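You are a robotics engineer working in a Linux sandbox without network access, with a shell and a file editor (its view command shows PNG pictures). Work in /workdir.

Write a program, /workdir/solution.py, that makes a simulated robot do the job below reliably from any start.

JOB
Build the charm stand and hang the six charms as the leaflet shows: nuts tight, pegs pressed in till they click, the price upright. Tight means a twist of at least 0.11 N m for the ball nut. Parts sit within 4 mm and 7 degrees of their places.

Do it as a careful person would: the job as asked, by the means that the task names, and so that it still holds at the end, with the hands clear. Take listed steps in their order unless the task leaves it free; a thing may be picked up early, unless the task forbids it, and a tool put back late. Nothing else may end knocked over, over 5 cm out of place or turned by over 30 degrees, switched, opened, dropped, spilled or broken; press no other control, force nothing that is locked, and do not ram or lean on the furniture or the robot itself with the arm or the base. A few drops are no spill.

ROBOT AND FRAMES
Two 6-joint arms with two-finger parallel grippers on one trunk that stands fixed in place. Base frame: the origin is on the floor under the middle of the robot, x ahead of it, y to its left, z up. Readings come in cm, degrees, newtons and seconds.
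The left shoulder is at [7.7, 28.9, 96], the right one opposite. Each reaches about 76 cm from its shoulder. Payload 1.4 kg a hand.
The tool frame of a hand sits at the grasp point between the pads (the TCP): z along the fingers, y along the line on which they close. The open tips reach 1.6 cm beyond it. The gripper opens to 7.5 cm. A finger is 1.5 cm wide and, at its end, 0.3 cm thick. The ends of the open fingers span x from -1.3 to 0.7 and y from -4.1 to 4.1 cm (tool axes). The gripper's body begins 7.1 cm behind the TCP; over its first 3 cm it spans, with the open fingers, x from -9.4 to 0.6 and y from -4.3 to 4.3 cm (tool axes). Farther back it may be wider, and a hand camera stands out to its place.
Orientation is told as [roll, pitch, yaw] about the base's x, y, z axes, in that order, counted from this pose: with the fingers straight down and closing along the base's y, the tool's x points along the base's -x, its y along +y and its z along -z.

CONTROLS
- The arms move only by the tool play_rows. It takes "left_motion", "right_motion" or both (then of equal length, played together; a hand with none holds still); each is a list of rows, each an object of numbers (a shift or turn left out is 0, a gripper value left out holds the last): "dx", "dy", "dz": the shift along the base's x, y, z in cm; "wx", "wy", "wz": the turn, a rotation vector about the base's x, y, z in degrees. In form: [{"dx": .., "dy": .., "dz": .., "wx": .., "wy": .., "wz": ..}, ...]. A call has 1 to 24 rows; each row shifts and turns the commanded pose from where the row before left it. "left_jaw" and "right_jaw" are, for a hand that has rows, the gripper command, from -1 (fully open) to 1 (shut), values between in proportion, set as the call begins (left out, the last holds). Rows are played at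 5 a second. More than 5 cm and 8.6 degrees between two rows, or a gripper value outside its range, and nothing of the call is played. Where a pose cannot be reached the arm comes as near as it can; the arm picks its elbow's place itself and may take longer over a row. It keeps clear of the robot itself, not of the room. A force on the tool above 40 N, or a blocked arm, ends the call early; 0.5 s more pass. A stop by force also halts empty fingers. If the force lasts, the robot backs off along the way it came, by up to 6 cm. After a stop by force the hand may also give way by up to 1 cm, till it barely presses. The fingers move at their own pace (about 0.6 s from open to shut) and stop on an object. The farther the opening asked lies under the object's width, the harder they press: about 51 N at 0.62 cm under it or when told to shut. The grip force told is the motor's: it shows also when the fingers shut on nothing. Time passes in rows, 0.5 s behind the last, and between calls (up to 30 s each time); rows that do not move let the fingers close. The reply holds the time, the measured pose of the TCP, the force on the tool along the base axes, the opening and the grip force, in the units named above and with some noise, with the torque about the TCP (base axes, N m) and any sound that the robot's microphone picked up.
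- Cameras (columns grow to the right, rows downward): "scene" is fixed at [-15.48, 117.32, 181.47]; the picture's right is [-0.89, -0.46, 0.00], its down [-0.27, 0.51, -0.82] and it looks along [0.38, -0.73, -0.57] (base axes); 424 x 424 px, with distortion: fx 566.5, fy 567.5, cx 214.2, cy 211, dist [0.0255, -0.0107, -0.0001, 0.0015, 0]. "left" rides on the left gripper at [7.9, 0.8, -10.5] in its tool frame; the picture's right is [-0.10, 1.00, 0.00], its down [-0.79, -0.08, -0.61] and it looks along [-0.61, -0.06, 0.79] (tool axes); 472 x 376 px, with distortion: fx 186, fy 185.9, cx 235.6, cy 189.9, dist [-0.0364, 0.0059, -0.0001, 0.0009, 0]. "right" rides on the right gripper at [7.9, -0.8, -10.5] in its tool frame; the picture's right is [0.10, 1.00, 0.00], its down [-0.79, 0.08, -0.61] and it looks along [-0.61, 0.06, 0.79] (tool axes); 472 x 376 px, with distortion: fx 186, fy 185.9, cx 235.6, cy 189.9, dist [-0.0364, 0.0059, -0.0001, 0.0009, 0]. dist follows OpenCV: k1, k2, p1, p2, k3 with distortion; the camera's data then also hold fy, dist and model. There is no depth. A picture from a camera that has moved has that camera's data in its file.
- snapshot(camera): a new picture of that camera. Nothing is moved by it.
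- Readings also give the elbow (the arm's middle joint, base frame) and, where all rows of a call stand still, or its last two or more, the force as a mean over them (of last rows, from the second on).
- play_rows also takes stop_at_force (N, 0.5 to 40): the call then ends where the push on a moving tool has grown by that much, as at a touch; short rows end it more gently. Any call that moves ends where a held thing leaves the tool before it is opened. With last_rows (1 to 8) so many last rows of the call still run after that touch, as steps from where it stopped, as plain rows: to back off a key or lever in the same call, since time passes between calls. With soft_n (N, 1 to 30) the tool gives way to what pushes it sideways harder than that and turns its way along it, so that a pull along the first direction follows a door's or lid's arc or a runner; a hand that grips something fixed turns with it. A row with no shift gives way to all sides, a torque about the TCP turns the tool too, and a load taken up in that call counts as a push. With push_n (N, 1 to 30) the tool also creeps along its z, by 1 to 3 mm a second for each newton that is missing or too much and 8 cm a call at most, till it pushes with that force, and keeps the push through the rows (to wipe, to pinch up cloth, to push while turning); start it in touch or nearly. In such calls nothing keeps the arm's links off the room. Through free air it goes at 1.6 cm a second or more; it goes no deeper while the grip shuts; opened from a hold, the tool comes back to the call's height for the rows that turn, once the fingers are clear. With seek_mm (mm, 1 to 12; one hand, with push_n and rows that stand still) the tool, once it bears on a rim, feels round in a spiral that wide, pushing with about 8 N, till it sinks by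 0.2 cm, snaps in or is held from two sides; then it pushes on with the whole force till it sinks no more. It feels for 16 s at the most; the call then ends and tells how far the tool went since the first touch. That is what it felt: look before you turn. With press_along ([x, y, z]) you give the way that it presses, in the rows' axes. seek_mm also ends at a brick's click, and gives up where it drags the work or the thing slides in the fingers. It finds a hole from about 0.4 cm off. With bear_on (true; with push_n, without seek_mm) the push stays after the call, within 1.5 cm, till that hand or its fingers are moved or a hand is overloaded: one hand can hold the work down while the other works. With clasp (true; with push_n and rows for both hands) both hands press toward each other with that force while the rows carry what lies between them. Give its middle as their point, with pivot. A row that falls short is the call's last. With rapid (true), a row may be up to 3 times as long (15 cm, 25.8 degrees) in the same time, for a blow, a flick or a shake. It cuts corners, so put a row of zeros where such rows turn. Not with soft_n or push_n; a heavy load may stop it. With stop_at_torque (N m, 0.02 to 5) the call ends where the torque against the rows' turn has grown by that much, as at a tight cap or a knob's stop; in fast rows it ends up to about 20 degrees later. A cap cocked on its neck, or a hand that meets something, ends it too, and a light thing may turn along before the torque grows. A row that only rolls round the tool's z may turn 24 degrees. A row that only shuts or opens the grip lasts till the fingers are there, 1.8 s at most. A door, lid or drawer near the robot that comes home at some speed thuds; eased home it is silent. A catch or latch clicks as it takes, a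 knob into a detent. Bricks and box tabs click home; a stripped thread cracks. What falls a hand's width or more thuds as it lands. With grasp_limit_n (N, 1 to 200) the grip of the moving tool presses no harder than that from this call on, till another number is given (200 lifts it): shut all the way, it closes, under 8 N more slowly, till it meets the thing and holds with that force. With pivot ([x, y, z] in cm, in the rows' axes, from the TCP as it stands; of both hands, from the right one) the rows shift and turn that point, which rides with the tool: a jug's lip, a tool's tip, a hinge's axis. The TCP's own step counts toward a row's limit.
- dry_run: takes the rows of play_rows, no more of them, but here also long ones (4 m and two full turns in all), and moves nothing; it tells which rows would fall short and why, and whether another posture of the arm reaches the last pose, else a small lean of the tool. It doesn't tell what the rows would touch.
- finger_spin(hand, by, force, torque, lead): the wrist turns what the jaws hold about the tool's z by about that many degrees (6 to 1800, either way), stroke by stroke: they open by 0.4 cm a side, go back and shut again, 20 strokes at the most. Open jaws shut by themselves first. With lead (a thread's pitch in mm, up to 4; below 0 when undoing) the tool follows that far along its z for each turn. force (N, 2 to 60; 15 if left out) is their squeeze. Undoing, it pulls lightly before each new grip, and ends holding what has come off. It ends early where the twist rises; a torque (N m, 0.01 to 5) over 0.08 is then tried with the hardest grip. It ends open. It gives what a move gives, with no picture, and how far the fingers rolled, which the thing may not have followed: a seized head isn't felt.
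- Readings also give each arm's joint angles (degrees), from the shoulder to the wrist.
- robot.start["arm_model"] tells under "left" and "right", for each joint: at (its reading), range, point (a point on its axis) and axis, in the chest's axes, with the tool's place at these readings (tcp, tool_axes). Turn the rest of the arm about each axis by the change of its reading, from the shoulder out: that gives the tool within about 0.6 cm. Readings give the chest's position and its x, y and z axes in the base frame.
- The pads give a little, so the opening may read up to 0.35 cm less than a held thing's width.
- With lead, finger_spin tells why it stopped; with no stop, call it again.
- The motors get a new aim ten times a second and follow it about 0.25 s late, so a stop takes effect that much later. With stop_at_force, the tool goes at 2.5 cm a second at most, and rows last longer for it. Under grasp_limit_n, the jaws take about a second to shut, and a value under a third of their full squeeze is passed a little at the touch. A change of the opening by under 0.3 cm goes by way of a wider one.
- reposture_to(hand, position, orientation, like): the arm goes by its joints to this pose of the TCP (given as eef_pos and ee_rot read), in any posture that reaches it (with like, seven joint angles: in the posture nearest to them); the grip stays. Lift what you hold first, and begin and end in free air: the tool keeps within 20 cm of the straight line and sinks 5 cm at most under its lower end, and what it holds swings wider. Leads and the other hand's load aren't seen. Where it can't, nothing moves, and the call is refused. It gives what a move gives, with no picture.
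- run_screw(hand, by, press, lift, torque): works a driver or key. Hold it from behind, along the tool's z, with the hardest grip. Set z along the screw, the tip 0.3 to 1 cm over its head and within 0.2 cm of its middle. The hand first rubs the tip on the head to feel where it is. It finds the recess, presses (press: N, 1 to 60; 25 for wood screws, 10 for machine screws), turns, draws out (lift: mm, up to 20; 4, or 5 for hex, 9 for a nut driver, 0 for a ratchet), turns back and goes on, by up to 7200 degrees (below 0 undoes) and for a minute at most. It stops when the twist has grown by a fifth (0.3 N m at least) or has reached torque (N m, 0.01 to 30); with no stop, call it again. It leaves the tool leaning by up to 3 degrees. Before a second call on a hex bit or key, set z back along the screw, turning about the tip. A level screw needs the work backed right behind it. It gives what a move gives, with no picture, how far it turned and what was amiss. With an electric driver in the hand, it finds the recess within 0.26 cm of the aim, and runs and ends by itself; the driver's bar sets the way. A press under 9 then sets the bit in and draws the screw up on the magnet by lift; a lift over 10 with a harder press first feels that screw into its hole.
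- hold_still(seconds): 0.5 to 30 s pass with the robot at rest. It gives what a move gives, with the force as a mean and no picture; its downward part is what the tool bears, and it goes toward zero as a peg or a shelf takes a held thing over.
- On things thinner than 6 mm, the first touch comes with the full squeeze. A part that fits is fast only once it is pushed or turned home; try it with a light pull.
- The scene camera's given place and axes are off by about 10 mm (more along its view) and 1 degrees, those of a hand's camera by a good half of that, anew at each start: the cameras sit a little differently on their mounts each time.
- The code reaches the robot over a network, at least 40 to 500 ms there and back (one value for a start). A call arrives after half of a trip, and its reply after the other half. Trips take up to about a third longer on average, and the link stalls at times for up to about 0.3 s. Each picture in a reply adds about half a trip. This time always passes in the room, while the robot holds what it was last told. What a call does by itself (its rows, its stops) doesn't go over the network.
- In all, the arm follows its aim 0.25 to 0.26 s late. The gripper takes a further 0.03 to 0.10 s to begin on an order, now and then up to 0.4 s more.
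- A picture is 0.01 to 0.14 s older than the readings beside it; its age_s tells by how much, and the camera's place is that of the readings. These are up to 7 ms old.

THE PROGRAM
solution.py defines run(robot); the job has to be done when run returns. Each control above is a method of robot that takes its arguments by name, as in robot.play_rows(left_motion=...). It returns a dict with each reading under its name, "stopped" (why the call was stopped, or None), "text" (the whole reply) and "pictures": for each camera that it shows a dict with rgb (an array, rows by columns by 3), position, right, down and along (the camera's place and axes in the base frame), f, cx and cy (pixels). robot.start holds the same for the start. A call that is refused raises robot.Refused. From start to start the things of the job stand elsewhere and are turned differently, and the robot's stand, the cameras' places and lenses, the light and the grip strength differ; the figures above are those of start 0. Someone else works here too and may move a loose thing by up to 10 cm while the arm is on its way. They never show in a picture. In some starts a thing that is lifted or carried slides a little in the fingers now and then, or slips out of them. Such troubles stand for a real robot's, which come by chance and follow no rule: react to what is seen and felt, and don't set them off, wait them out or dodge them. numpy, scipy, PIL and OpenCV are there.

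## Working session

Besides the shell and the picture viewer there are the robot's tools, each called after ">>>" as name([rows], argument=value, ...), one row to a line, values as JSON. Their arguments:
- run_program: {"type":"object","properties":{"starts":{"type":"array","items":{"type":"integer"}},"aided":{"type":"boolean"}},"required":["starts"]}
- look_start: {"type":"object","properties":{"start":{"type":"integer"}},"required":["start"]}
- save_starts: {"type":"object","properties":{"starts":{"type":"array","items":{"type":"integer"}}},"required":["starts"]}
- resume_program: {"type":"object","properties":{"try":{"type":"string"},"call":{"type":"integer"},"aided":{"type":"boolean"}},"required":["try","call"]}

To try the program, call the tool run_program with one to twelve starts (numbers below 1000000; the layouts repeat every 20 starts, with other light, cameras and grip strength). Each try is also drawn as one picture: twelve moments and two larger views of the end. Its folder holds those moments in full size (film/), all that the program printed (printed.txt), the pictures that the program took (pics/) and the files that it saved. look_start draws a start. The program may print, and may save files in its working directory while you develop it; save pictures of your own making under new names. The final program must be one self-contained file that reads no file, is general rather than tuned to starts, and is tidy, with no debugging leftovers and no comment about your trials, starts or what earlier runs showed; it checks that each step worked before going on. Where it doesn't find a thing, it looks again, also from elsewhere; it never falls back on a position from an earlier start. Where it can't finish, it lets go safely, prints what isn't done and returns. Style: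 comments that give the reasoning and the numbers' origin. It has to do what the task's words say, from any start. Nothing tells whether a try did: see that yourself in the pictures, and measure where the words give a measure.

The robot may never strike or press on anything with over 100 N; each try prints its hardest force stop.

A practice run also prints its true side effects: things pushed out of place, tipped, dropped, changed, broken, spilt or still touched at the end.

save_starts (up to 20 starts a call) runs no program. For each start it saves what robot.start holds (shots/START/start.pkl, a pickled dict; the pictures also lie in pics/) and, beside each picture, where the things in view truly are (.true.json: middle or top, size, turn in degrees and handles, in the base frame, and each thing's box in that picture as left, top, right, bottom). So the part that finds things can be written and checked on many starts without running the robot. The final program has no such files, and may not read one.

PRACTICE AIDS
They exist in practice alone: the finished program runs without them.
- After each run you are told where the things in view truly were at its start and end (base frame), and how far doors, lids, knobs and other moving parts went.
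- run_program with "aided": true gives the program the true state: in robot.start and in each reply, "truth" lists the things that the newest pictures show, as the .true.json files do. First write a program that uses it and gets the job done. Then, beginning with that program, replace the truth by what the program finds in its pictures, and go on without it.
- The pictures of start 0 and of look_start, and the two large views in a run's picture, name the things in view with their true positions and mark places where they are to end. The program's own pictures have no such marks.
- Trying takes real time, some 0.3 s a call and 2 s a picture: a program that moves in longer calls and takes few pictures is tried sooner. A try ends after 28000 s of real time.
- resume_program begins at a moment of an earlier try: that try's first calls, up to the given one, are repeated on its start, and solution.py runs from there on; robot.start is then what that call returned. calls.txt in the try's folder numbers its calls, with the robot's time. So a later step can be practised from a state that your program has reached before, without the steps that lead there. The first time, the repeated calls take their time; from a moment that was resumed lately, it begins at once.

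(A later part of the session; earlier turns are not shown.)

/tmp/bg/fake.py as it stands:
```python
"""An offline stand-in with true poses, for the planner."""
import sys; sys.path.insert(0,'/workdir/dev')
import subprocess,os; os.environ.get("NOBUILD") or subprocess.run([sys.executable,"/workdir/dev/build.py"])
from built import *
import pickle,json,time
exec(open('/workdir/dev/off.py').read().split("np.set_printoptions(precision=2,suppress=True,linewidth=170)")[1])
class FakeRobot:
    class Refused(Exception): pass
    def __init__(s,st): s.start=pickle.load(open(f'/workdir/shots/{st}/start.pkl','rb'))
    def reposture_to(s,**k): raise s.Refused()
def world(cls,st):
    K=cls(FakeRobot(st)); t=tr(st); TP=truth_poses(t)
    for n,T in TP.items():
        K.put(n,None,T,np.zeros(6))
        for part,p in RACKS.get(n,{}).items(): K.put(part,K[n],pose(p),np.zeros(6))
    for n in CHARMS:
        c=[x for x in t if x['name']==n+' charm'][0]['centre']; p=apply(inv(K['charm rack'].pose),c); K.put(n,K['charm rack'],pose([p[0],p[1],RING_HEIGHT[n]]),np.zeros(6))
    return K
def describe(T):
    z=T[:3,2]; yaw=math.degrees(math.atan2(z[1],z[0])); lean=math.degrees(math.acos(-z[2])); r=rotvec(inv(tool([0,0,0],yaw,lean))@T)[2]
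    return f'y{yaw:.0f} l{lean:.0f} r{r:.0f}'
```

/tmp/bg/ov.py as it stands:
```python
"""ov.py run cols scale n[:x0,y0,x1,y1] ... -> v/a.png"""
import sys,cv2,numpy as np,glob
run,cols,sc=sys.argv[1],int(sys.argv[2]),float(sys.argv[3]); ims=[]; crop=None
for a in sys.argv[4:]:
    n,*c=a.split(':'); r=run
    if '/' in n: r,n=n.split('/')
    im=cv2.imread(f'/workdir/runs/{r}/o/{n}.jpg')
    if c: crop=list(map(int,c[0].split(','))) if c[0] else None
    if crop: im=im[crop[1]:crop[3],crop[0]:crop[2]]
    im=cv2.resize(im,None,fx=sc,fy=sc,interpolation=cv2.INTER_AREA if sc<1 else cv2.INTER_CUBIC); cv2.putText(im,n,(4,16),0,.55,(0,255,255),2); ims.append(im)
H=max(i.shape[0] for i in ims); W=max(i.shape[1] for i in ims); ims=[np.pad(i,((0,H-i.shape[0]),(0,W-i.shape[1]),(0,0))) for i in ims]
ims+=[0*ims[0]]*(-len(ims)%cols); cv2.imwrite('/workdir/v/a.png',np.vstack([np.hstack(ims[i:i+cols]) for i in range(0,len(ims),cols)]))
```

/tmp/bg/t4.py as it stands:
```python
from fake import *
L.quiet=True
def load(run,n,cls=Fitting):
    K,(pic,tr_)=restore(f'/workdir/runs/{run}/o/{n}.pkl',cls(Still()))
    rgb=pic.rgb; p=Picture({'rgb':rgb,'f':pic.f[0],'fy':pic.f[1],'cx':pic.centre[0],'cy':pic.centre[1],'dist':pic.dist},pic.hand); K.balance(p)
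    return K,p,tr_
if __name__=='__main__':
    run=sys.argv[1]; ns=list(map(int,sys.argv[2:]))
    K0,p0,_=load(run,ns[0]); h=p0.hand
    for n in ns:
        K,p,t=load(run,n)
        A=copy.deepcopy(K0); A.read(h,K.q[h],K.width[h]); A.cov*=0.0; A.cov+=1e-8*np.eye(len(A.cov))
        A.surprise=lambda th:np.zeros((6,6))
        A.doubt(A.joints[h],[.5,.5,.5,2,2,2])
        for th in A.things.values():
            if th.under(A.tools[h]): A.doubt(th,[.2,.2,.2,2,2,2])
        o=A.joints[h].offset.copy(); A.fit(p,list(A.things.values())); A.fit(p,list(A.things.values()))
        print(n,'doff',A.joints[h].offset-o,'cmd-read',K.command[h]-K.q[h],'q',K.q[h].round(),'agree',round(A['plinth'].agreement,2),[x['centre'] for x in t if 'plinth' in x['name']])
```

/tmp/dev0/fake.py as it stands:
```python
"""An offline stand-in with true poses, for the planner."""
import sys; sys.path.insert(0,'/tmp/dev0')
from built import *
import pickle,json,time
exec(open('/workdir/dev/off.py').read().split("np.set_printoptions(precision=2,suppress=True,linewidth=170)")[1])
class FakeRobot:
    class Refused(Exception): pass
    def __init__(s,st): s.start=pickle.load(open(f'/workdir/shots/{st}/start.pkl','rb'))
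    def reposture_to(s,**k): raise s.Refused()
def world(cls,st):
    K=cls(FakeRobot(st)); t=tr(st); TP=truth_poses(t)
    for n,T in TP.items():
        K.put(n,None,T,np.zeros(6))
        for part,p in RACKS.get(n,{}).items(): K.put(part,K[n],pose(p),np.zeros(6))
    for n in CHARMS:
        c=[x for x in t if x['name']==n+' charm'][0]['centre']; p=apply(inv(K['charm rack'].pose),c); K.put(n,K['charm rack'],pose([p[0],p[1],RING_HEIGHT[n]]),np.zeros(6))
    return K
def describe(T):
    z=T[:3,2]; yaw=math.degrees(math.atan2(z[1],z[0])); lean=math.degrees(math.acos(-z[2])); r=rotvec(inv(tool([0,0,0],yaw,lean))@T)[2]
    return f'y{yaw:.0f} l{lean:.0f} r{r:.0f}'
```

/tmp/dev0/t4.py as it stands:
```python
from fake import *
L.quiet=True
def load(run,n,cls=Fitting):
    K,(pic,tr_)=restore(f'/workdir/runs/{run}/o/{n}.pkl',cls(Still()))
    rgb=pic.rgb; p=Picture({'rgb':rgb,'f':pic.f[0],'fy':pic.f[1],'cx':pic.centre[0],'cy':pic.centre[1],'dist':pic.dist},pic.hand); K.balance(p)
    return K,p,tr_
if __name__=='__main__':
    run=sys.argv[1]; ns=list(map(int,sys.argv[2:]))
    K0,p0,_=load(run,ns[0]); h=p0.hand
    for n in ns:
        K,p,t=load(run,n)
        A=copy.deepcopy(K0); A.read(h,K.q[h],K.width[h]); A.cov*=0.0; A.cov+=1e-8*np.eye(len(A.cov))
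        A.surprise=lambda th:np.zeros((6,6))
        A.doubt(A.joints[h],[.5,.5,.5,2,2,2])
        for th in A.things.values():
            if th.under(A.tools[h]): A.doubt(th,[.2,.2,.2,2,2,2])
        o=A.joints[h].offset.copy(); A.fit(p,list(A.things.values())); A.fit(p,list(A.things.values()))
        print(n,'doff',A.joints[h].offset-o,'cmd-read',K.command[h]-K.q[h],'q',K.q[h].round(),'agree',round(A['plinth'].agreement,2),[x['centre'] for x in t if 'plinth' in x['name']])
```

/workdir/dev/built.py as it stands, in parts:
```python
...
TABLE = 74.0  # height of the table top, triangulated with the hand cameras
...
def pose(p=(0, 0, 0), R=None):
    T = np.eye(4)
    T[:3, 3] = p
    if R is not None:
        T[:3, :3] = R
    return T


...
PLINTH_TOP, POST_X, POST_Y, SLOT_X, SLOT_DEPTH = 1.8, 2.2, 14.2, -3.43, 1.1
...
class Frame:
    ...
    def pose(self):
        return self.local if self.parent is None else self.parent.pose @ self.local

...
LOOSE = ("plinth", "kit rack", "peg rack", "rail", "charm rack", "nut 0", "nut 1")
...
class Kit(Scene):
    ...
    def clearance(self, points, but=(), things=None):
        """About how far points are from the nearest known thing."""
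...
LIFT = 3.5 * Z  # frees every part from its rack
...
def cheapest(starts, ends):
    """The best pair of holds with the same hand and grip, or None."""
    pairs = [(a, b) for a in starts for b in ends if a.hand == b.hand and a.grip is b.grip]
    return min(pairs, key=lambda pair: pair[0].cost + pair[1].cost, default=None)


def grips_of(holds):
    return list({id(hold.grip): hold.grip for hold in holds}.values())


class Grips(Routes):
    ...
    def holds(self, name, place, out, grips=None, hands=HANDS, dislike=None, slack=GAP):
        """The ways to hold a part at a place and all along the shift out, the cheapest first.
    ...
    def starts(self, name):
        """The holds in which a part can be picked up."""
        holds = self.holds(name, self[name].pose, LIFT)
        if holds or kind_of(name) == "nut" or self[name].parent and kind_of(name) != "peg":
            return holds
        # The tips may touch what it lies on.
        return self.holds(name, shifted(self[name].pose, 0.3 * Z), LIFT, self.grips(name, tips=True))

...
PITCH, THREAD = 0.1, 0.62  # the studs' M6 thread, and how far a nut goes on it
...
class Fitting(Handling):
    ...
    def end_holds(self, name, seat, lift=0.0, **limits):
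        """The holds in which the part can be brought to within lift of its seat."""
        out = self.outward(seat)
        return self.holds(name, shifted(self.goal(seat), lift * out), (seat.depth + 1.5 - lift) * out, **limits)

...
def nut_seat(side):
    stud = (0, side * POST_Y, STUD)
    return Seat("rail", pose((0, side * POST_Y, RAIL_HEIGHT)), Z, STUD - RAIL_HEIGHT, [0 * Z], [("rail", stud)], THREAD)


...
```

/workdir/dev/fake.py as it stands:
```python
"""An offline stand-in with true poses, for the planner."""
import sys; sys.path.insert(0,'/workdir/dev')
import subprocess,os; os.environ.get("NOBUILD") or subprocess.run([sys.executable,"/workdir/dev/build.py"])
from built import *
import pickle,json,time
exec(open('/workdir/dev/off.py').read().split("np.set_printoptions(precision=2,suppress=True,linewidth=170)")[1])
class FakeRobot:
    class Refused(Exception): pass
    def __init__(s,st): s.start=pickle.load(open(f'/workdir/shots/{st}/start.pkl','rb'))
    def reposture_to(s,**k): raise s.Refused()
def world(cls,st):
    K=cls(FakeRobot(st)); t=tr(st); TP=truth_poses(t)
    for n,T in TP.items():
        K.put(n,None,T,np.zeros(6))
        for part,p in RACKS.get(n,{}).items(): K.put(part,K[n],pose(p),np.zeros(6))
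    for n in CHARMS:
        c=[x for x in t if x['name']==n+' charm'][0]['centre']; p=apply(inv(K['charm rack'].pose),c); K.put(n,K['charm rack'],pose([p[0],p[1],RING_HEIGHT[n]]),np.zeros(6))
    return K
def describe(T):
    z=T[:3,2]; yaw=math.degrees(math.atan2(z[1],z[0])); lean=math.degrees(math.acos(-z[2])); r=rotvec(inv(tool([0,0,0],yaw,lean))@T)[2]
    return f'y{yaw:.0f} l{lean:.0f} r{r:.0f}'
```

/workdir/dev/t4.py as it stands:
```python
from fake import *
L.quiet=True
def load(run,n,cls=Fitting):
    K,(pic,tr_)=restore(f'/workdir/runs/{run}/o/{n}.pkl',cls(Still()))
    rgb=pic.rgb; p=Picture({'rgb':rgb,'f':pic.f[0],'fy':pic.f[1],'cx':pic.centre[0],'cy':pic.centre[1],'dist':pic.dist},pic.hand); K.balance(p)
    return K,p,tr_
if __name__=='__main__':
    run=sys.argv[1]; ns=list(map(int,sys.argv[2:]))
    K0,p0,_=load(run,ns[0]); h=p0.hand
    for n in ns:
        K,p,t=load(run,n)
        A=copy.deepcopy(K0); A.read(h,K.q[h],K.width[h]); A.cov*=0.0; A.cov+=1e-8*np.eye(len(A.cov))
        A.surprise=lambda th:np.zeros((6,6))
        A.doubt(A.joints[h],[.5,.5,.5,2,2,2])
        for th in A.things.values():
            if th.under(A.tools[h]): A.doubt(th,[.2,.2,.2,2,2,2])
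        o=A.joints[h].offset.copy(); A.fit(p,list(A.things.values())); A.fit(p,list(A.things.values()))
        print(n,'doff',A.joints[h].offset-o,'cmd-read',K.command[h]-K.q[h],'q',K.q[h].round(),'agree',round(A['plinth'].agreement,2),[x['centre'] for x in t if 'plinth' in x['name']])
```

```bash
cd /workdir; cat src/65_looking.py; cat src/77_seeking.py
```

```text
# ---------------------------------------------------------------- looking round

# Where the hands look from, as TCP, heading and lean: first from over the table's near
# edge, then to the sides and down behind the racks.
VIEWS = [("left", (30, 22, 104), -10, 25), ("right", (30, -22, 104), 5, 25),
         ("right", (32, -33, 104), -25, 18), ("left", (37, 30, 102), 5, 14),
         ("right", (36, -14, 100), 5, 16), ("left", (52, 24, 103), -5, 30), ("left", (36, 8, 102), -35, 16),
         ("right", (48, -28, 102), 0, 25), ("left", (60, 30, 100), -15, 35)]
LONG_AXIS = {"post": Z, "rail": Y}


def parallax(rays):
    """How unsure a spot's place is when it is seen along these rays, each to half a pixel or 0.0027 radians."""
    squares = (rays ** 2).sum(-1)[..., None, None]
    told = ((np.eye(3) - rays[..., None] * rays[..., None, :] / squares) / squares).sum(-3)
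    return 0.0027 * np.sqrt(np.trace(np.linalg.inv(told + 1e-5 * np.eye(3)), axis1=-2, axis2=-1))


class Looking(Grips):
    """Finds the kit and keeps up with it."""

    def __init__(self, robot):
        super().__init__(robot)
        self.seated = set()

    def accord(self, thing):
        """How well the last picture bore out a thing and what it carries; 1 if it showed too little.

        Long edges still agree when a thing has slid along them, so the worse direction counts."""
        family = self.family(thing)
        tally = sum(part.tally for part in family)
        return min((hits / seen for seen, hits in tally.T if seen >= 6 * len(family) ** 0.5), default=1.0)

    def tallied(self, things):
        """How many of their edges' points the last picture could show, and how many it bore out."""
        return sum(thing.tally.sum(1) for thing in things)

    def strayed(self, pic, thing):
        """The new pose of a loose thing that the picture shows elsewhere, or None."""
        family, (x, y) = self.family(thing), thing.pose[:2, 3]
        nut = kind_of(thing.name) == "nut"
        places = table_grid(0.6 if nut else 1.0, (x - 12, x + 12), (y - 12, y + 12))
        places = places[self.clearance(places + Z, [thing]) > 1.0]
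        places = self.unhidden(pic, places) if nut else places
        if not len(places):
            return None
        headings = [0] if nut else heading(thing.pose) + np.arange(-18, 19, 6)
        T, rating = self.search(pic, [thing] + [part for part in family if part is not thing], places, headings)
        log("   strayed?", thing.name, self.accord(thing), rating, T is not None and gap(T, thing.pose))  #D
        if rating > (0.65 if nut else 0.45) and gap(T, thing.pose)[0] > 0.7:
            return flat(*T[:2, 3], heading(T))
        return None

    def slid(self, pic, thing):
        """The shift by which a long part has slid along itself, or None. Only its ends and holes can tell."""
        marks, axis = self.marks(pic, [thing]), LONG_AXIS[kind_of(thing.name)]
        shifts = np.outer(np.arange(-40, 41) * 0.12, axis)
        moved = np.tile(marks, (len(shifts), 1))
        moved[:, :3] += np.repeat(shifts, len(marks), 0)
        uv, normal, *_ = self.linearise(pic, [thing], moved)
        hits = (pic.match(moved, uv, normal, np.full(len(moved), 1.3))[1] > 0.2).reshape(len(shifts), -1).sum(1)
        best = (hits - 0.8 * np.abs(shifts @ axis)).argmax()
        log("   slid?", thing.name, hits[40], hits[best], shifts[best] @ axis)  #D
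        return shifts[best] if hits[best] > hits[40] + 4 and norm(shifts[best]) > 0.4 else None

    def follow(self, pic, wary=False):
        """Corrects the estimate by a picture. Where that fits badly, bolder explanations are tried."""
        things, before = list(self.things.values()), self.state()

        def try_out(about, change, *args):
            nonlocal before
            after, (seen, hits) = self.state(), self.tallied(about)
            self.restore(before)
            change(*args)
            changed = self.state()
            self.fit(pic, things)
            more_seen, more_hits = self.tallied(about) - (seen, hits)
            if more_hits > 2 and 2 * more_hits - more_seen > 9 + 0.08 * seen:
                log("   BETTER", about[0].name if about is not things else "refit", hits, seen, self.tallied(about), about[0].pose[:2, 3])  #D
                before = changed
            else:
                self.restore(after)

        self.fit(pic, things)
        if self.tallied(things) @ (1, -2) > 0:
            try_out(things, self.doubt, self.tools[pic.hand], 5 * SLACK)
        for thing in things:
            if thing.name in LOOSE and thing.parent is None and thing.local[2, 2] > 0.9 and self.accord(thing) < (0.7 if wary else 0.4):
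                T = self.strayed(pic, thing)
                if T is not None:
                    try_out(self.family(thing), self.put, thing.name, None, T, ON_TABLE)
            free = thing.parent is None or thing.parent in self.tools.values()
            if free and kind_of(thing.name) in LONG_AXIS and thing.agreement > 0.4 and self.tallied([thing]) @ (1, -1) > 7:
                shift = self.slid(pic, thing)
                if shift is not None:
                    spread = 0.3 * ON_TABLE if thing.parent is None else [0.2, 0.2, 0.2, 1, 1, 1]
                    try_out([thing], self.put, thing.name, thing.parent, thing.local @ pose(shift), spread)

    def look(self, hand, wanted=(), wary=False, keen=False):
        """Takes a picture, searches it for the wanted things and corrects the estimate by it."""
        pic = self.picture(hand)
        if hand not in self.seated and self.width[hand] > 7 and self.seat(pic):
            self.seated.add(hand)
        loose = [self[name] for name in LOOSE if name in self.things]
        if loose and self.uncertainty(loose[0], self.eyes[hand])[3:].max() > 2:
            self.aim(pic, list(self.things.values()))
        for name in wanted:
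            self.discover(pic, name, keen)
        # Pictures from nearly the same place share their errors, so some doubt has to come back.
        for thing in self.things.values():
            self.cov[thing.rows, thing.rows] += self.surprise(thing) * 0.03 ** 2
        dump(self, pic)  #D
        self.follow(pic, wary)
        show(self, pic)  #D
        return pic

    def glance(self, *hands):
        """Looks with these hands, or both; each thing's tally is then that of all the pictures."""
        tallies = []
        for hand in hands or HANDS:
            self.look(hand)
            tallies.append([thing.tally for thing in self.things.values()])
        for thing, tally in zip(self.things.values(), np.sum(tallies, 0)):
            thing.tally = tally

    def doubt_after(self, hand, T, thing, other, points):
        """How unsure the thing's points would be against other after a look with the tool at T."""
        joints, pic = self.joints[hand], self.pictures[hand]
        things = [t for t in self.things.values() if t.under(self.root(thing)) or t.under(self.root(other))]
        joints.read(self.aim_at(hand, T))
        marks = self.marks(pic, things)
        cov = self.cov.copy()
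        cov[self.tools[hand].rows, self.tools[hand].rows] += np.diag(SLACK ** 2)
        if len(marks):
            _, _, depth, _, J = self.linearise(pic, things, marks)
            owner = marks[:, 12].astype(int)
            weight = 1 / ((0.3 ** 2 + (0.02 * pic.f[0] / depth) ** 2) * (1 + np.bincount(owner)[owner] / 30))
            cov = np.linalg.solve(np.eye(len(cov)) + cov @ (J.T * weight) @ J, cov)
        joints.read(self.q[hand])
        J = np.vstack([(carry(pose(-np.asarray(point))) @ self.relative(other, thing))[:3] for point in points])
        return math.sqrt(np.trace(J @ cov @ J.T) / len(points))

    def watch(self, hand, thing, other, points, anew=False):
        """Takes a hand to where its camera tells most about the thing's points against other; anew, from another side.

        Returns whether it has got there."""
        spot = apply(thing.pose, points).mean(0)
        eyes = []
        for yaw, lean, distance, aside, below in self.random.uniform([-90, 0, 14, -0.7, 0.1], [90, 80, 45, 0.7, 0.7], (2000, 5)):
            # The gripper fills the other half of the picture.
            eyes.append(tool((0, 0, 0), yaw, lean) @ self.mounts[hand])
            eyes[-1][:3, 3] = spot - distance * eyes[-1][:3, :3] @ unit([aside, -below, 1])
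        poses, rays = np.array(eyes) @ inv(self.mounts[hand]), spot - np.array(eyes)[:, :3, 3]
        # One camera judges distance badly, so this one should look across the other's sight.
        sights = [spot - self.eyes[h].pose[:3, 3] for h in (hand, OTHER[hand])]
        blur = parallax(np.stack([rays, rays * 0 + sights[1]], 1)) * thing.under(self.tools[OTHER[hand]])
        postures = self.aim_at(hand, poses)
        fine = (leeway(postures) > 6) & (unit(rays) @ unit(sights[0]) < (0.9 if anew else 2))
        if kind_of(thing.name) == "peg":
            fine &= unit(rays)[:, 2] < -0.34  # in a level view it would merge with the pegs that are in
        if thing.name in CHARMS and thing.parent is other:
            fine &= np.abs(unit(rays) @ thing.pose[:3, 0]) > 0.45  # at a glancing angle its glossy face loses its colour
        if thing.parent is None:
            fine &= unit(rays)[:, 2] < -0.7  # what lies on the table shows its outline from above
        order = np.argsort(blur + 0.06 * self.random.random(len(blur)))
        obstacles = self.obstacles([hand])
        free = (i for i in order[fine[order]] if obstacles.room(self.arm(hand, postures[i], OPEN), 4) > 3.5)
        ranked = sorted(itertools.islice(free, 40), key=lambda i: blur[i] + self.doubt_after(hand, poses[i], thing, other, points))
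        for i in ranked[:3]:
            with contextlib.suppress(NoWay):
                log("  watch", blur[i], self.doubt_after(hand, poses[i], thing, other, points), rays[i])  #D
                self.travel(hand, poses[i], OPEN)
                return True
        return False

    def room(self):
        """The room's frame, which the racks are roughly square to."""
        headings = [heading(self[name].pose) for name in LOOSE[1:5] if name in self.things]
        return flat(0, 0, 45 * round(np.median(headings or 0) / 45), 0)

    def views(self):
        """Takes the hands to one view after another, the second time round a little elsewhere; yields the hand."""
        for scatter, (hand, place, yaw, lean) in itertools.product((0, 1), VIEWS):
            shift, turn = self.random.uniform(-1, 1, (2, 3)) * scatter * [[7, 7, 3], [20, 8, 0]]
            with contextlib.suppress(NoWay):
                self.travel(hand, tool(place + shift, yaw + heading(self.room()) + turn[0], lean + turn[1]))
                yield hand

    def survey(self):
        """Looks from one place after another until each loose thing has been found and seen again."""
        proof = dict.fromkeys(LOOSE, 0)
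        self.glide({hand: [self.aim_at(hand, tool(*view))] for hand, *view in VIEWS[:2]})
        for i, hand in enumerate(self.views()):
            pic = self.look(hand, [name for name in LOOSE if name not in self.things], wary=True, keen=i >= len(VIEWS))
            for name in [name for name in LOOSE if name in self.things and self[name].seen > 8]:
                accord = min(self.accord(self[name]), self[name].agreement)
                proof[name] = proof[name] + 1 if accord > 0.45 else min(proof[name] - 1, 1) if accord < 0.25 else proof[name]
                if proof[name] < 1 and accord < 0.25:
                    self.forget(name)
                    proof[name] = 0
            if "plinth" in self.things:
                self.orient_plinth(pic)
            if "charm rack" in self.things:
                self.sort_charms(pic)
            log("survey", i, proof)  #D
            if i > 2 and min(proof.values()) > 1:
                break
        missing = [name for name in LOOSE if name not in self.things]
        if missing:
            raise Failed("not found: " + ", ".join(missing))
        self.take_stock()

    def take_stock(self):
        """Enters what isn't kit: the room, and the leaflet behind the plinth."""
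        room, rack = self.room(), self["charm rack"]
        self.furnish(room, min(WALL, apply(inv(room) @ rack.pose, rack.shape.corners)[:, 1].min() - 4))
        # The leaflet leans back from 6 cm or more behind the plinth's middle, and behind any nut that lies there.
        nuts = apply(inv(self.stage), [self[name].pose[:3, 3] for name in LOOSE[5:]])
        behind = max([6.5] + [x + 5 for x, y, _ in nuts if abs(y) < 21])
        self.fixed.append((bare_box((0, -17, 0), (3, 17, 25)), self.stage @ pose(behind * X, rot(15 * Y))))
        self.spots = apply(self["rail"].pose, np.outer(np.arange(-14, 15, 4), Y))
# ---------------------------------------------------------------- parts that have got away

GROUNDS = ("plinth", "kit rack", "peg rack", "charm rack")  # besides the table, what a part may lie on
# The turns that bring a part from upright to how it may come to rest. A charm also stands on its edge.
RESTS = {"post": [90 * Y, 0 * Y], "rail": [0 * Y, 90 * Y], "nut": [0 * Y], "price": [90 * Y, 0 * Y], "header": [90 * Y],
         "peg": [5 * Y], "charm": [90 * Y, *np.outer(range(0, 121, 12), X)]}
# The turns that leave its outline as it is.
LOOKALIKES = {"price": 180 * np.eye(3), "header": [180 * Z], "rail": 180 * np.eye(3),
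              **dict.fromkeys(("star", "flower"), np.outer(range(72, 360, 72), X))}


class Seeking(Fitting):
    """Finds a part again that has slipped out of the fingers."""

    def peer(self, name, base, local, first=None):
        """Enters a part at a pose and takes a hand close to it: the nearest, or one that sees it otherwise than first did.

        Returns that hand, or None."""
        level = np.abs(local[:3, :3].T) @ ([[0.3, 2], [0.3, 2], [0.1, 3]] if base else [[0.3, 4], [0.3, 4], [0.25, 4]])
        thing = self[name] if name in self.things else self.put(name, base, local, level.T.ravel())
        for hand in sorted(HANDS, key=lambda hand: norm(thing.pose[:3, 3] - arm_base(hand)) + 100 * (hand == first)):
            if self.watch(hand, thing, base or self.tools[hand], thing.shape.corners[::4], anew=hand == first):
                return hand
        return None

    def shows(self, name, base, local):
        """Whether close looks from two sides find a part at that pose; if so, it is entered there."""
        # Straight edges are found easily, on other things too, so more of them have to agree.
        least = 0.35 if base and kind_of(name) in ("nut", "peg", "charm") else 0.55
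        hand, tally = None, np.zeros(2)
        for _ in range(2):
            hand = self.peer(name, base, local, hand)
            if hand:
                self.look(hand)
                log("  SHOWS", name, base and base.name, self[name].seen, self[name].agreement)  #D
                tally += self.tallied([self[name]])
                if self[name].seen > 15 and self[name].agreement < 0.6 * least:
                    break
        else:
            if tally[0] > 8 and tally[1] > least * tally[0]:
                return True
        self.forget(name)
        return False

    def sight(self, hand, material):
        """A new picture in which no known thing counts as that material, and the way into its camera's frame."""
        pic, back = self.look(hand), inv(self.eyes[hand].pose)
        alike = [material, M["birch"]] if material == M["oak"] else [material]
        for thing in self.things.values():
            Q = apply(back @ thing.pose, thing.shape.skin)
            if (thing.name not in GROUNDS or thing.shape.sharp[0, 13] in alike) and Q[:, 2].max() > 2:
                outline = cv2.convexHull(np.int32(pic.project(Q[Q[:, 2] > 2])))
                cv2.polylines(cv2.fillConvexPoly(pic.map(material), outline, 0), [outline], True, 0, 3)
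        return pic, back

    def clue(self, sight, thing, T):
        """From about -1 to 1: whether what a coloured outline leaves open fits the pose T. That is a ring, a shaft, print or holes."""
        pic, S = sight[0], sight[1] @ T

        def light(points):
            return sample(pic.tint, pic.project(apply(S, points)))[..., 2]

        if thing.name in CHARMS:
            # Unlike an edge, the wire is lighter or darker than both its sides.
            across = light(circle(X, 24)[0] * (RING + np.linspace(-0.62, 0.38, 11))[:, None, None])
            ridge = np.sqrt(np.maximum((across[3:-3] - across[:-6]) * (across[3:-3] - across[6:]), 0))
            return np.minimum(6 * ridge.max(0), 1).mean()
        if thing.name in POSTS:
            sides = np.outer(np.linspace(0.6, 1.6, 7), unit(np.cross(Z, inv(S)[:3, 3])))
            across = light(sides[:, None, None] * np.array([1, -1])[:, None, None] + np.outer(np.arange(1, POST), Z))
            return min(6 * np.percentile(np.ptp(across, axis=0), 25), 1.0)
        if thing.name == "rail":
            return self.darkness(pic, thing, S) / 2
        if thing.name in ("price", "header"):
            printed = light(np.array([[(0, y, z) for y in np.arange(-2, 2, 0.1)] for z in np.arange(1.5, 3.5, 0.2)])).std() > 0.12
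            return 1.0 if printed == (inv(S)[0, 3] < 0) else -1.0
        return 0.0

    def rated(self, sights, thing, poses):
        """How well a thing's outline fits all the sights, at poses that are turned about alike."""
        ratings = []
        for pic, back in sights:
            eye = inv(back @ poses[len(poses) // 2])[:3, 3]
            ratings.append(pic.rate(self.probes(pic, [thing], thing, 0.5, 60, eye), back @ poses))
        return np.mean(ratings, 0)

    def grounds(self, near, within):
        """The free places round a point where a part may lie: on the table, on the plinth or on a rack."""
        places = table_grid(0.5, near[0] + np.array([-within, within]), near[1] + np.array([-within, within]))
        for base in (self[name] for name in GROUNDS):
            planes, middle, *_ = base.shape.solids[0]
            places[(apply(inv(base.pose), places + Z) @ planes[:, :3].T + planes[:, 3]).max(1) < 0, 2] += 2 * middle[2]
        return places[self.clearance(places + 0.6 * Z) > 0.3]

    def lying(self, sights, name, fell, places):
        """The likeliest pose of a fallen part, and its rating. Of poses that look alike, it has more likely turned little as it fell."""
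        thing = self.lost[name]
        coloured = thing.shape.sharp[thing.shape.sharp[:, 13] < M["white"]]
        middle, material = coloured[:, :3].mean(0), int(coloured[0, 13])
        # It may lean on something, which takes two sights to tell.
        spread = np.repeat([0.25, max(15 / thing.shape.solids[0][2], 2)], 3) * (len(sights) - 0.7)

        def score(found):
            rating, T = found
            return rating + 0.5 * np.mean([self.clue(sight, thing, T) for sight in sights]) - gap(T, fell)[1] / 2000

        def lowest(poses):
            return (poses[..., 2, :3] @ thing.shape.corners.T).min(-1) + poses[..., 2, 3]

        def improved(found):
            for i in range(4):
                poses = found[1] @ pose(middle) @ twists(self.random.normal(size=(80, 6)) * spread * 0.65 ** i) @ pose(-middle)
                poses[:, 2, 3] += lowest(found[1]) - lowest(poses)
                found = max([found, *sorted(zip(self.rated(sights, thing, poses), poses), key=lambda pair: pair[0])[-20:]], key=score)
            return found

        finds = []
        for rest in RESTS[kind_of(name)]:
            local = pose(R=rot(rest)) @ pose(-middle)
            spots = places - lowest(local) * Z
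            spots = spots[np.min([pic.lookup(apply(back, spots)[None], material)[0] for pic, back in sights], 0) > 0.25]
            for angle in range(0, 1 if kind_of(name) == "nut" else 360, 8) if len(spots) else ():
                poses = np.tile(pose(R=rot(angle * Z)) @ local, (len(spots), 1, 1))
                poses[:, :3, 3] += spots
                ratings = self.rated(sights, thing, poses)
                finds.append((ratings.max(), poses[ratings.argmax()]))
        if not finds:
            return 0.0, fell
        finds = [(rating, T @ turned(np.eye(4), turn, middle)) for rating, T in map(improved, sorted(finds, key=score)[-10:])
                 for turn in [0 * X, *LOOKALIKES.get(name, ())]]
        found = improved(max(finds, key=score))
        log("  LYING", name, len(sights), found[0], score(found), found[1][:3, 3], rotvec(found[1]), truth(name.split()[0]))  #D
        return found

    def hunt(self, name, fell):
        """Searches round the place where a part fell, first from above it. A find is looked at closely from two sides."""
        shape = self.lost[name].shape
        material = int(shape.sharp[:, 13].min())

        def close_look(T, first=None):
            hand = self.peer(name, None, T, first)
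            self.forget(name)
            return hand

        below = flat(*fell[:2, 3], 0, TABLE + 3) @ pose(R=rot(90 * Y))
        for hand in itertools.chain(filter(None, [close_look(below)]), self.views()):
            sights = [self.sight(hand, material)]
            rating, T = self.lying(sights, name, fell, self.unhidden(sights[0][0], self.grounds(fell[:3, 3], 20)))
            if rating > 0.35:
                for _ in range(2):
                    hand = close_look(T, hand if len(sights) > 1 else None)
                    sights += [self.sight(hand, material)] if hand else []
                rating, T = self.lying(sights[-2:], name, fell, self.grounds(apply(T, shape.corners).mean(0), 10))
                if rating > 0.4 and self.shows(name, None, T):
                    return True
        return False

    def find(self, name, seat):
        """Looks for a part that has got away: in its seat, where it came from, and where it may have fallen."""
        fell = self.lost[name].pose
        if seat and gap(fell, self.goal(seat))[0] < 8 and self.shows(name, self[seat.base], shifted(seat.local, seat.settles * Z)):
            self.homes[name] = shifted(seat.local, min(seat.settles, 0) * Z)
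        elif not (self.shows(name, *self.origins[name]) or self.hunt(name, fell)):
            self.lost[name].local = fell
            raise Failed(f"the {name} is lost")
```

```bash
cd /workdir; grep -h "SQUARE" runs/047_start321/log.txt runs/047_start313/log.txt | cut -c1-130; sed -n 1,75p runs/047_start314/log.txt | grep -v "LOOK\|strayed" | cut -c1-150 | grep "nut\|survey" | tail -n 26; cat src/45_finding.py; grep -n "def table_grid" -A12 src/*.py; NOBUILD=1 python3 dev/ov.py 047_start314 4 0.8 1 4 6 7 10 13 15 16
```

```text
[1187|2167] SQUARE star 1.44 1.4 41 0.78 [-0.02  0.06 -0.1 ] [] []
[1191|2177] SQUARE flower -0.33 1.29 37 0.76 [-0.07 -0.03 -0.06] [] []
[1193|2181] SQUARE cloud -2.03 1.42 29 0.93 [ 0.04 -0.01 -0.16] [] []
[1195|2185] SQUARE butterfly 2.59 1.49 29 0.79 [ 0.1  -0.08 -0.05] [] []
[1199|2194] SQUARE tree 2.75 1.47 36 0.86 [ 0.01  0.01 -0.04] [] []
[1201|2197] SQUARE house -1.38 1.74 32 0.94 [ 0.12  0.01 -0.13] [] []
[1105|2270] SQUARE star 1.88 1.67 33 0.79 [-0.04  0.05 -0.14] [] []
[1107|2276] SQUARE flower -1.74 1.83 44 0.7 [ 0.24  0.08 -0.12] [] []
[1109|2281] SQUARE cloud 2.75 1.99 25 0.88 [ 0.25 -0.03 -0.12] [] []
[1111|2286] SQUARE butterfly -2.43 1.38 43 0.84 [-0.22  0.01 -0.1 ] [] []
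[1113|2292] SQUARE tree -0.29 1.75 27 0.89 [-0.08  0.01 -0.03] [] []
[1117|2304] SQUARE house 4.01 1.21 50 0.86 [ 0.05 -0.01 -0.09] [] []
[5|6] survey 0 {'plinth': 1, 'kit rack': 1, 'peg rack': 1, 'rail': 1, 'charm rack': 1, 'nut 0': 0, 'nut 1': 0}
[7|10]    search nut 1 0.71 [23.99 -5.63]
[7|10] survey 1 {'plinth': 2, 'kit rack': 2, 'peg rack': 2, 'rail': 2, 'charm rack': 2, 'nut 0': 0, 'nut 1': 0}
[9|13]    search nut 1 0.6 [ 70.5  -28.06]
[9|13] survey 2 {'plinth': 3, 'kit rack': 2, 'peg rack': 3, 'rail': 2, 'charm rack': 3, 'nut 0': 0, 'nut 1': 0}
[11|16]    search nut 1 0.59 [ 72.48 -34.58]
[11|16] survey 3 {'plinth': 4, 'kit rack': 3, 'peg rack': 4, 'rail': 3, 'charm rack': 3, 'nut 0': 1, 'nut 1': 0}
[13|20]    search nut 1 0.61 [ 70.21 -27.7 ]
[13|20] survey 4 {'plinth': 5, 'kit rack': 4, 'peg rack': 5, 'rail': 4, 'charm rack': 4, 'nut 0': 2, 'nut 1': 0}
[15|23]    search nut 1 0.58 [ 68.89 -30.49]
[15|23] survey 5 {'plinth': 6, 'kit rack': 5, 'peg rack': 5, 'rail': 4, 'charm rack': 4, 'nut 0': 3, 'nut 1': 0}
[18|30]    search nut 1 0.55 [ 69.58 -30.99]
[18|30] survey 6 {'plinth': 7, 'kit rack': 6, 'peg rack': 6, 'rail': 5, 'charm rack': 5, 'nut 0': 3, 'nut 1': 0}
[20|34]    search nut 1 0.6 [ 72.16 -28.16]
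[20|34] survey 7 {'plinth': 8, 'kit rack': 7, 'peg rack': 7, 'rail': 5, 'charm rack': 6, 'nut 0': 4, 'nut 1': 0}
[22|38]    search nut 1 0.64 [ 68.18 -33.36]
[22|38] survey 8 {'plinth': 9, 'kit rack': 7, 'peg rack': 7, 'rail': 5, 'charm rack': 6, 'nut 0': 5, 'nut 1': 0}
[24|41]    search nut 1 0.67 [ 70.44 -32.48]
[24|41] survey 9 {'plinth': 10, 'kit rack': 8, 'peg rack': 8, 'rail': 6, 'charm rack': 7, 'nut 0': 6, 'nut 1': 0}
[26|44] survey 10 {'plinth': 11, 'kit rack': 9, 'peg rack': 9, 'rail': 7, 'charm rack': 8, 'nut 0': 6, 'nut 1': 0}
[28|48] survey 11 {'plinth': 12, 'kit rack': 10, 'peg rack': 10, 'rail': 8, 'charm rack': 9, 'nut 0': 7, 'nut 1': 0}
[30|52] survey 12 {'plinth': 13, 'kit rack': 11, 'peg rack': 11, 'rail': 9, 'charm rack': 10, 'nut 0': 7, 'nut 1': 1}
[32|56] survey 13 {'plinth': 14, 'kit rack': 12, 'peg rack': 12, 'rail': 10, 'charm rack': 11, 'nut 0': 8, 'nut 1': 0}
[34|59] survey 14 {'plinth': 15, 'kit rack': 13, 'peg rack': 12, 'rail': 10, 'charm rack': 11, 'nut 0': 9, 'nut 1': 0}
[37|66]    search nut 1 0.58 [ 69.37 -28.12]
[37|66] survey 15 {'plinth': 16, 'kit rack': 14, 'peg rack': 13, 'rail': 11, 'charm rack': 12, 'nut 0': 9, 'nut 1': 0}
# ---------------------------------------------------------------- finding things

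LOOSE = ("plinth", "kit rack", "peg rack", "rail", "charm rack", "nut 0", "nut 1")
HALF_TURN = pose(R=rot(180 * Z))
IN_RACK = np.array([0.03, 0.03, 0.02, 0.4, 0.4, 0.7])


def table_grid(step, x=(14, 80), y=(-72, 48)):
    return np.stack(np.meshgrid(np.arange(*x, step), np.arange(*y, step), [TABLE]), -1).reshape(-1, 3)


class Kit(Scene):
    """The scene, with ways to find the kit in it and to keep up with it."""

    def __init__(self, mounts):
        super().__init__(mounts)
        self.slot_colours = np.zeros((6, 6))
        self.stage = pose(500 * X)  # where the plinth was found, with x pointing at the leaflet behind it

    def unhidden(self, pic, places):
        """The places that the leaflet doesn't hide; its drawings would be taken for parts."""
        eye, local = apply(inv(self.stage), self.eyes[pic.hand].pose[:3, 3]), apply(inv(self.stage), places)
        share = (8.0 - eye[0]) / np.maximum(local[:, 0] - eye[0], 1e-3)
        return places[(share > 1) | (np.abs(eye[1] + share * (local[:, 1] - eye[1])) > 16.5)]

    def clearance(self, points, but=(), things=None):
        """About how far points are from the nearest known thing."""
        least = np.full(len(points), np.inf)
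        for thing in things or self.things.values():
            if not any(thing.under(other) for other in but):
                local = apply(inv(thing.pose), points)
                for planes, *_ in thing.shape.solids:
                    least = np.minimum(least, (local @ planes[:, :3].T + planes[:, 3]).max(1))
        return least

    def colour_at(self, pic, points, material):
        return pic.lookup(apply(inv(self.eyes[pic.hand].pose), points)[None], material)[0]

    def charm_colours(self, pic, rack):
        """How much of each charm's colour shows over each slot of the rack at that pose."""
        spots = np.array([[(x - 0.2, y + dy, z) for dy in (-0.8, -0.4, 0, 0.4, 0.8) for z in (2.2, 2.6, 3.0)]
                          for x, y in CHARM_SLOTS]).reshape(-1, 3)
        return np.array([self.colour_at(pic, apply(rack, spots), M[name]).reshape(6, -1).mean(1) for name in CHARMS])

    def sort_charms(self, pic):
        rack = self["charm rack"]
        self.slot_colours += self.charm_colours(pic, rack.pose)
        for name, slot in zip(CHARMS, linear_sum_assignment(-self.slot_colours)[1]):
            place = pose([*CHARM_SLOTS[slot], RING_HEIGHT[name]])
            if name not in self.things or gap(self[name].local, place)[0] > 2:
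                self.put(name, rack, place, IN_RACK * [4, 3, 2, 3, 5, 3])

    def darkness(self, pic, thing, T):
        """How much darker the thing's openings are than the wood round them, were it at T in the camera's frame."""
        S = thing.shape.sharp[thing.shape.sharp[:, 14] > 0]
        Q = apply(T, np.stack([S[:, :3] - 0.3 * S[:, 9:12], S[:, :3] + 0.5 * S[:, 9:12]]))
        uv = pic.project(Q)
        light = sample(pic.tint, uv)[..., 2]
        return float((np.clip(light[1] - light[0], -0.4, 0.4) * pic.within(Q, uv).all(0) * S[:, 12]).sum())

    def orient_plinth(self, pic):
        """Only its openings tell which way round the plinth lies."""
        plinth = self["plinth"]
        T = inv(self.eyes[pic.hand].pose) @ plinth.pose
        if self.darkness(pic, plinth, T @ HALF_TURN) > self.darkness(pic, plinth, T) + 2:
            self.relabel("plinth", HALF_TURN)
        self.stage = plinth.pose if plinth.pose[:3, 0] @ plinth.pose[:3, 3] > 0 else plinth.pose @ HALF_TURN

    def discover(self, pic, name, keen):
        """Looks all over the table for a thing that isn't known yet; if keen, a poorer match will do."""
        nut = name.startswith("nut")
        thing = Frame(name, self.shapes["nut" if nut else name])
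        held = [Frame(part, self.shapes[kind_of(part)], thing, pose(p)) for part, p in RACKS.get(name, {}).items()]
        places = table_grid(0.6 if nut else 1.0)
        material = int(thing.shape.sharp[0, 13])
        coloured = np.max([self.colour_at(pic, places + [dx, 0, 1.5], material) for dx in (0, 3 * (name in RACKS))], 0)
        places = places[coloured > 0.25]
        places = self.unhidden(pic, places[self.clearance(places + Z) > 1.0])
        if not len(places):
            return False
        # The kit faces the robot, more or less; only the plinth is alike enough to lie either way round.
        T, rating = self.search(pic, [thing] + held, places, [0] if nut else np.arange(-75, 76, 6))
        log("   search", name, round(rating, 2), T is not None and T[:2, 3])  #D
        if rating < (0.68 if nut else 0.4) - 0.1 * keen:
            return False
        if name == "kit rack":
            board = apply(T, [(7.5, y, z) for y in np.arange(-5, 6) for z in (3.2, 6.2)])
            if self.colour_at(pic, board, M["teal"]).mean() < 0.4:
                return False
        if name == "rail":
            # The table's edge has the same colour, but no table in front of it.
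            side = np.sign(apply(inv(T), self.eyes[pic.hand].pose[:3, 3])[0])
            if self.colour_at(pic, apply(T, [(2.2 * side, y, 0) for y in range(-14, 15)]), M["white"]).mean() < 0.4:
                return False
        if name == "charm rack" and (self.charm_colours(pic, T).max(1) > 0.1).sum() < 3:
            return False
        thing = self.put(name, None, flat(*T[:2, 3], heading(T)), ON_TABLE * [3, 3, 0, 0, 0, 0 if nut else 2])
        if name == "plinth":
            self.stage = thing.pose
        for part in held:
            self.put(part.name, thing, part.local, IN_RACK * ([6, 1, 1, 0, 1, 1] if name == "peg rack" else 1))
        return True


src/45_finding.py:8:def table_grid(step, x=(14, 80), y=(-72, 48)):
src/45_finding.py-9-    return np.stack(np.meshgrid(np.arange(*x, step), np.arange(*y, step), [TABLE]), -1).reshape(-1, 3)
src/45_finding.py-10-
src/45_finding.py-11-
src/45_finding.py-12-class Kit(Scene):
src/45_finding.py-13-    """The scene, with ways to find the kit in it and to keep up with it."""
src/45_finding.py-14-
src/45_finding.py-15-    def __init__(self, mounts):
src/45_finding.py-16-        super().__init__(mounts)
src/45_finding.py-17-        self.slot_colours = np.zeros((6, 6))
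src/45_finding.py-18-        self.stage = pose(500 * X)  # where the plinth was found, with x pointing at the leaflet behind it
src/45_finding.py-19-
src/45_finding.py-20-    def unhidden(self, pic, places):
```

```bash
cd /workdir; cat > /tmp/n2.py <<'E'
import sys; sys.path.insert(0,'/workdir/dev')
from t4 import *
K,p,t=load('047_start315',67,Job); name='nut 0'; seat=nut_seat(1)
st=K.starts(name); en=K.end_holds(name,seat,lift=THREAD)
print('start z',sorted({round(math.degrees(math.acos(-g.pose[2,2]))) for g in grips_of(st)}))
print('end z',sorted({round(math.degrees(math.acos(-g.pose[2,2]))) for g in grips_of(en)}))
for n in LOOSE: print(n,K[n].pose[:2,3].round(1),end='; ')
print()
pl=K['plinth'].pose
c=[pose((x,y,TABLE)) for x,y in ((46,-25),(46,-8),(46,-2),(50,0),(54,1),(58,2),(48,-24),(54,-24),(56,-28),(44,25),(50,22),(56,22))]+[pl@pose((x,y,PLINTH_TOP)) for x,y in ((-2,8),(-2,-8),(-2,13))]
for T in c:
    print(T[:3,3].round(),round(float(K.clearance(T[None,:3,3]+Z,[K[name]])[0]),1),[bool(cheapest(h,K.holds(name,T,LIFT,grips_of(h)))) for h in (st,en)])
E
time NOBUILD=1 python3 /tmp/n2.py 2>&1 | tail -n 22
```

```text
start z [0, 10, 15, 16, 18, 20, 21, 25, 29, 30, 33, 38, 40, 42, 47, 50, 52]
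end z [56, 60, 61, 66, 70, 71, 76, 80, 85, 90, 95, 100, 104, 109]
plinth [ 64.2 -15.4]; kit rack [52.   8.9]; peg rack [ 52.7 -20.1]; rail [ 66.4 -15.4]; charm rack [ 51.1 -45.3]; nut 0 [44.1 16.9]; nut 1 [46.3 -2.1]; 
[ 46. -25.  74.] 3.2 [True, False]
[46. -8. 74.] 4.3 [True, False]
[46. -2. 74.] -0.8 [False, False]
[50.  0. 74.] 2.3 [True, False]
[54.  1. 74.] 1.7 [True, False]
[58.  2. 74.] 1.1 [False, False]
[ 48. -24.  74.] 2.0 [True, False]
[ 54. -24.  74.] 0.6 [False, False]
[ 56. -28.  74.] 1.5 [True, False]
[44. 25. 74.] 10.3 [True, False]
[50. 22. 74.] 6.8 [True, False]
[56. 22. 74.] 6.2 [True, False]
[63. -7. 76.] 1.0 [True, True]
[ 62. -23.  76.] 1.0 [True, True]
[63. -2. 76.] 1.0 [True, True]
real	0m5.684s
user	0m5.621s
sys	0m0.058s
```

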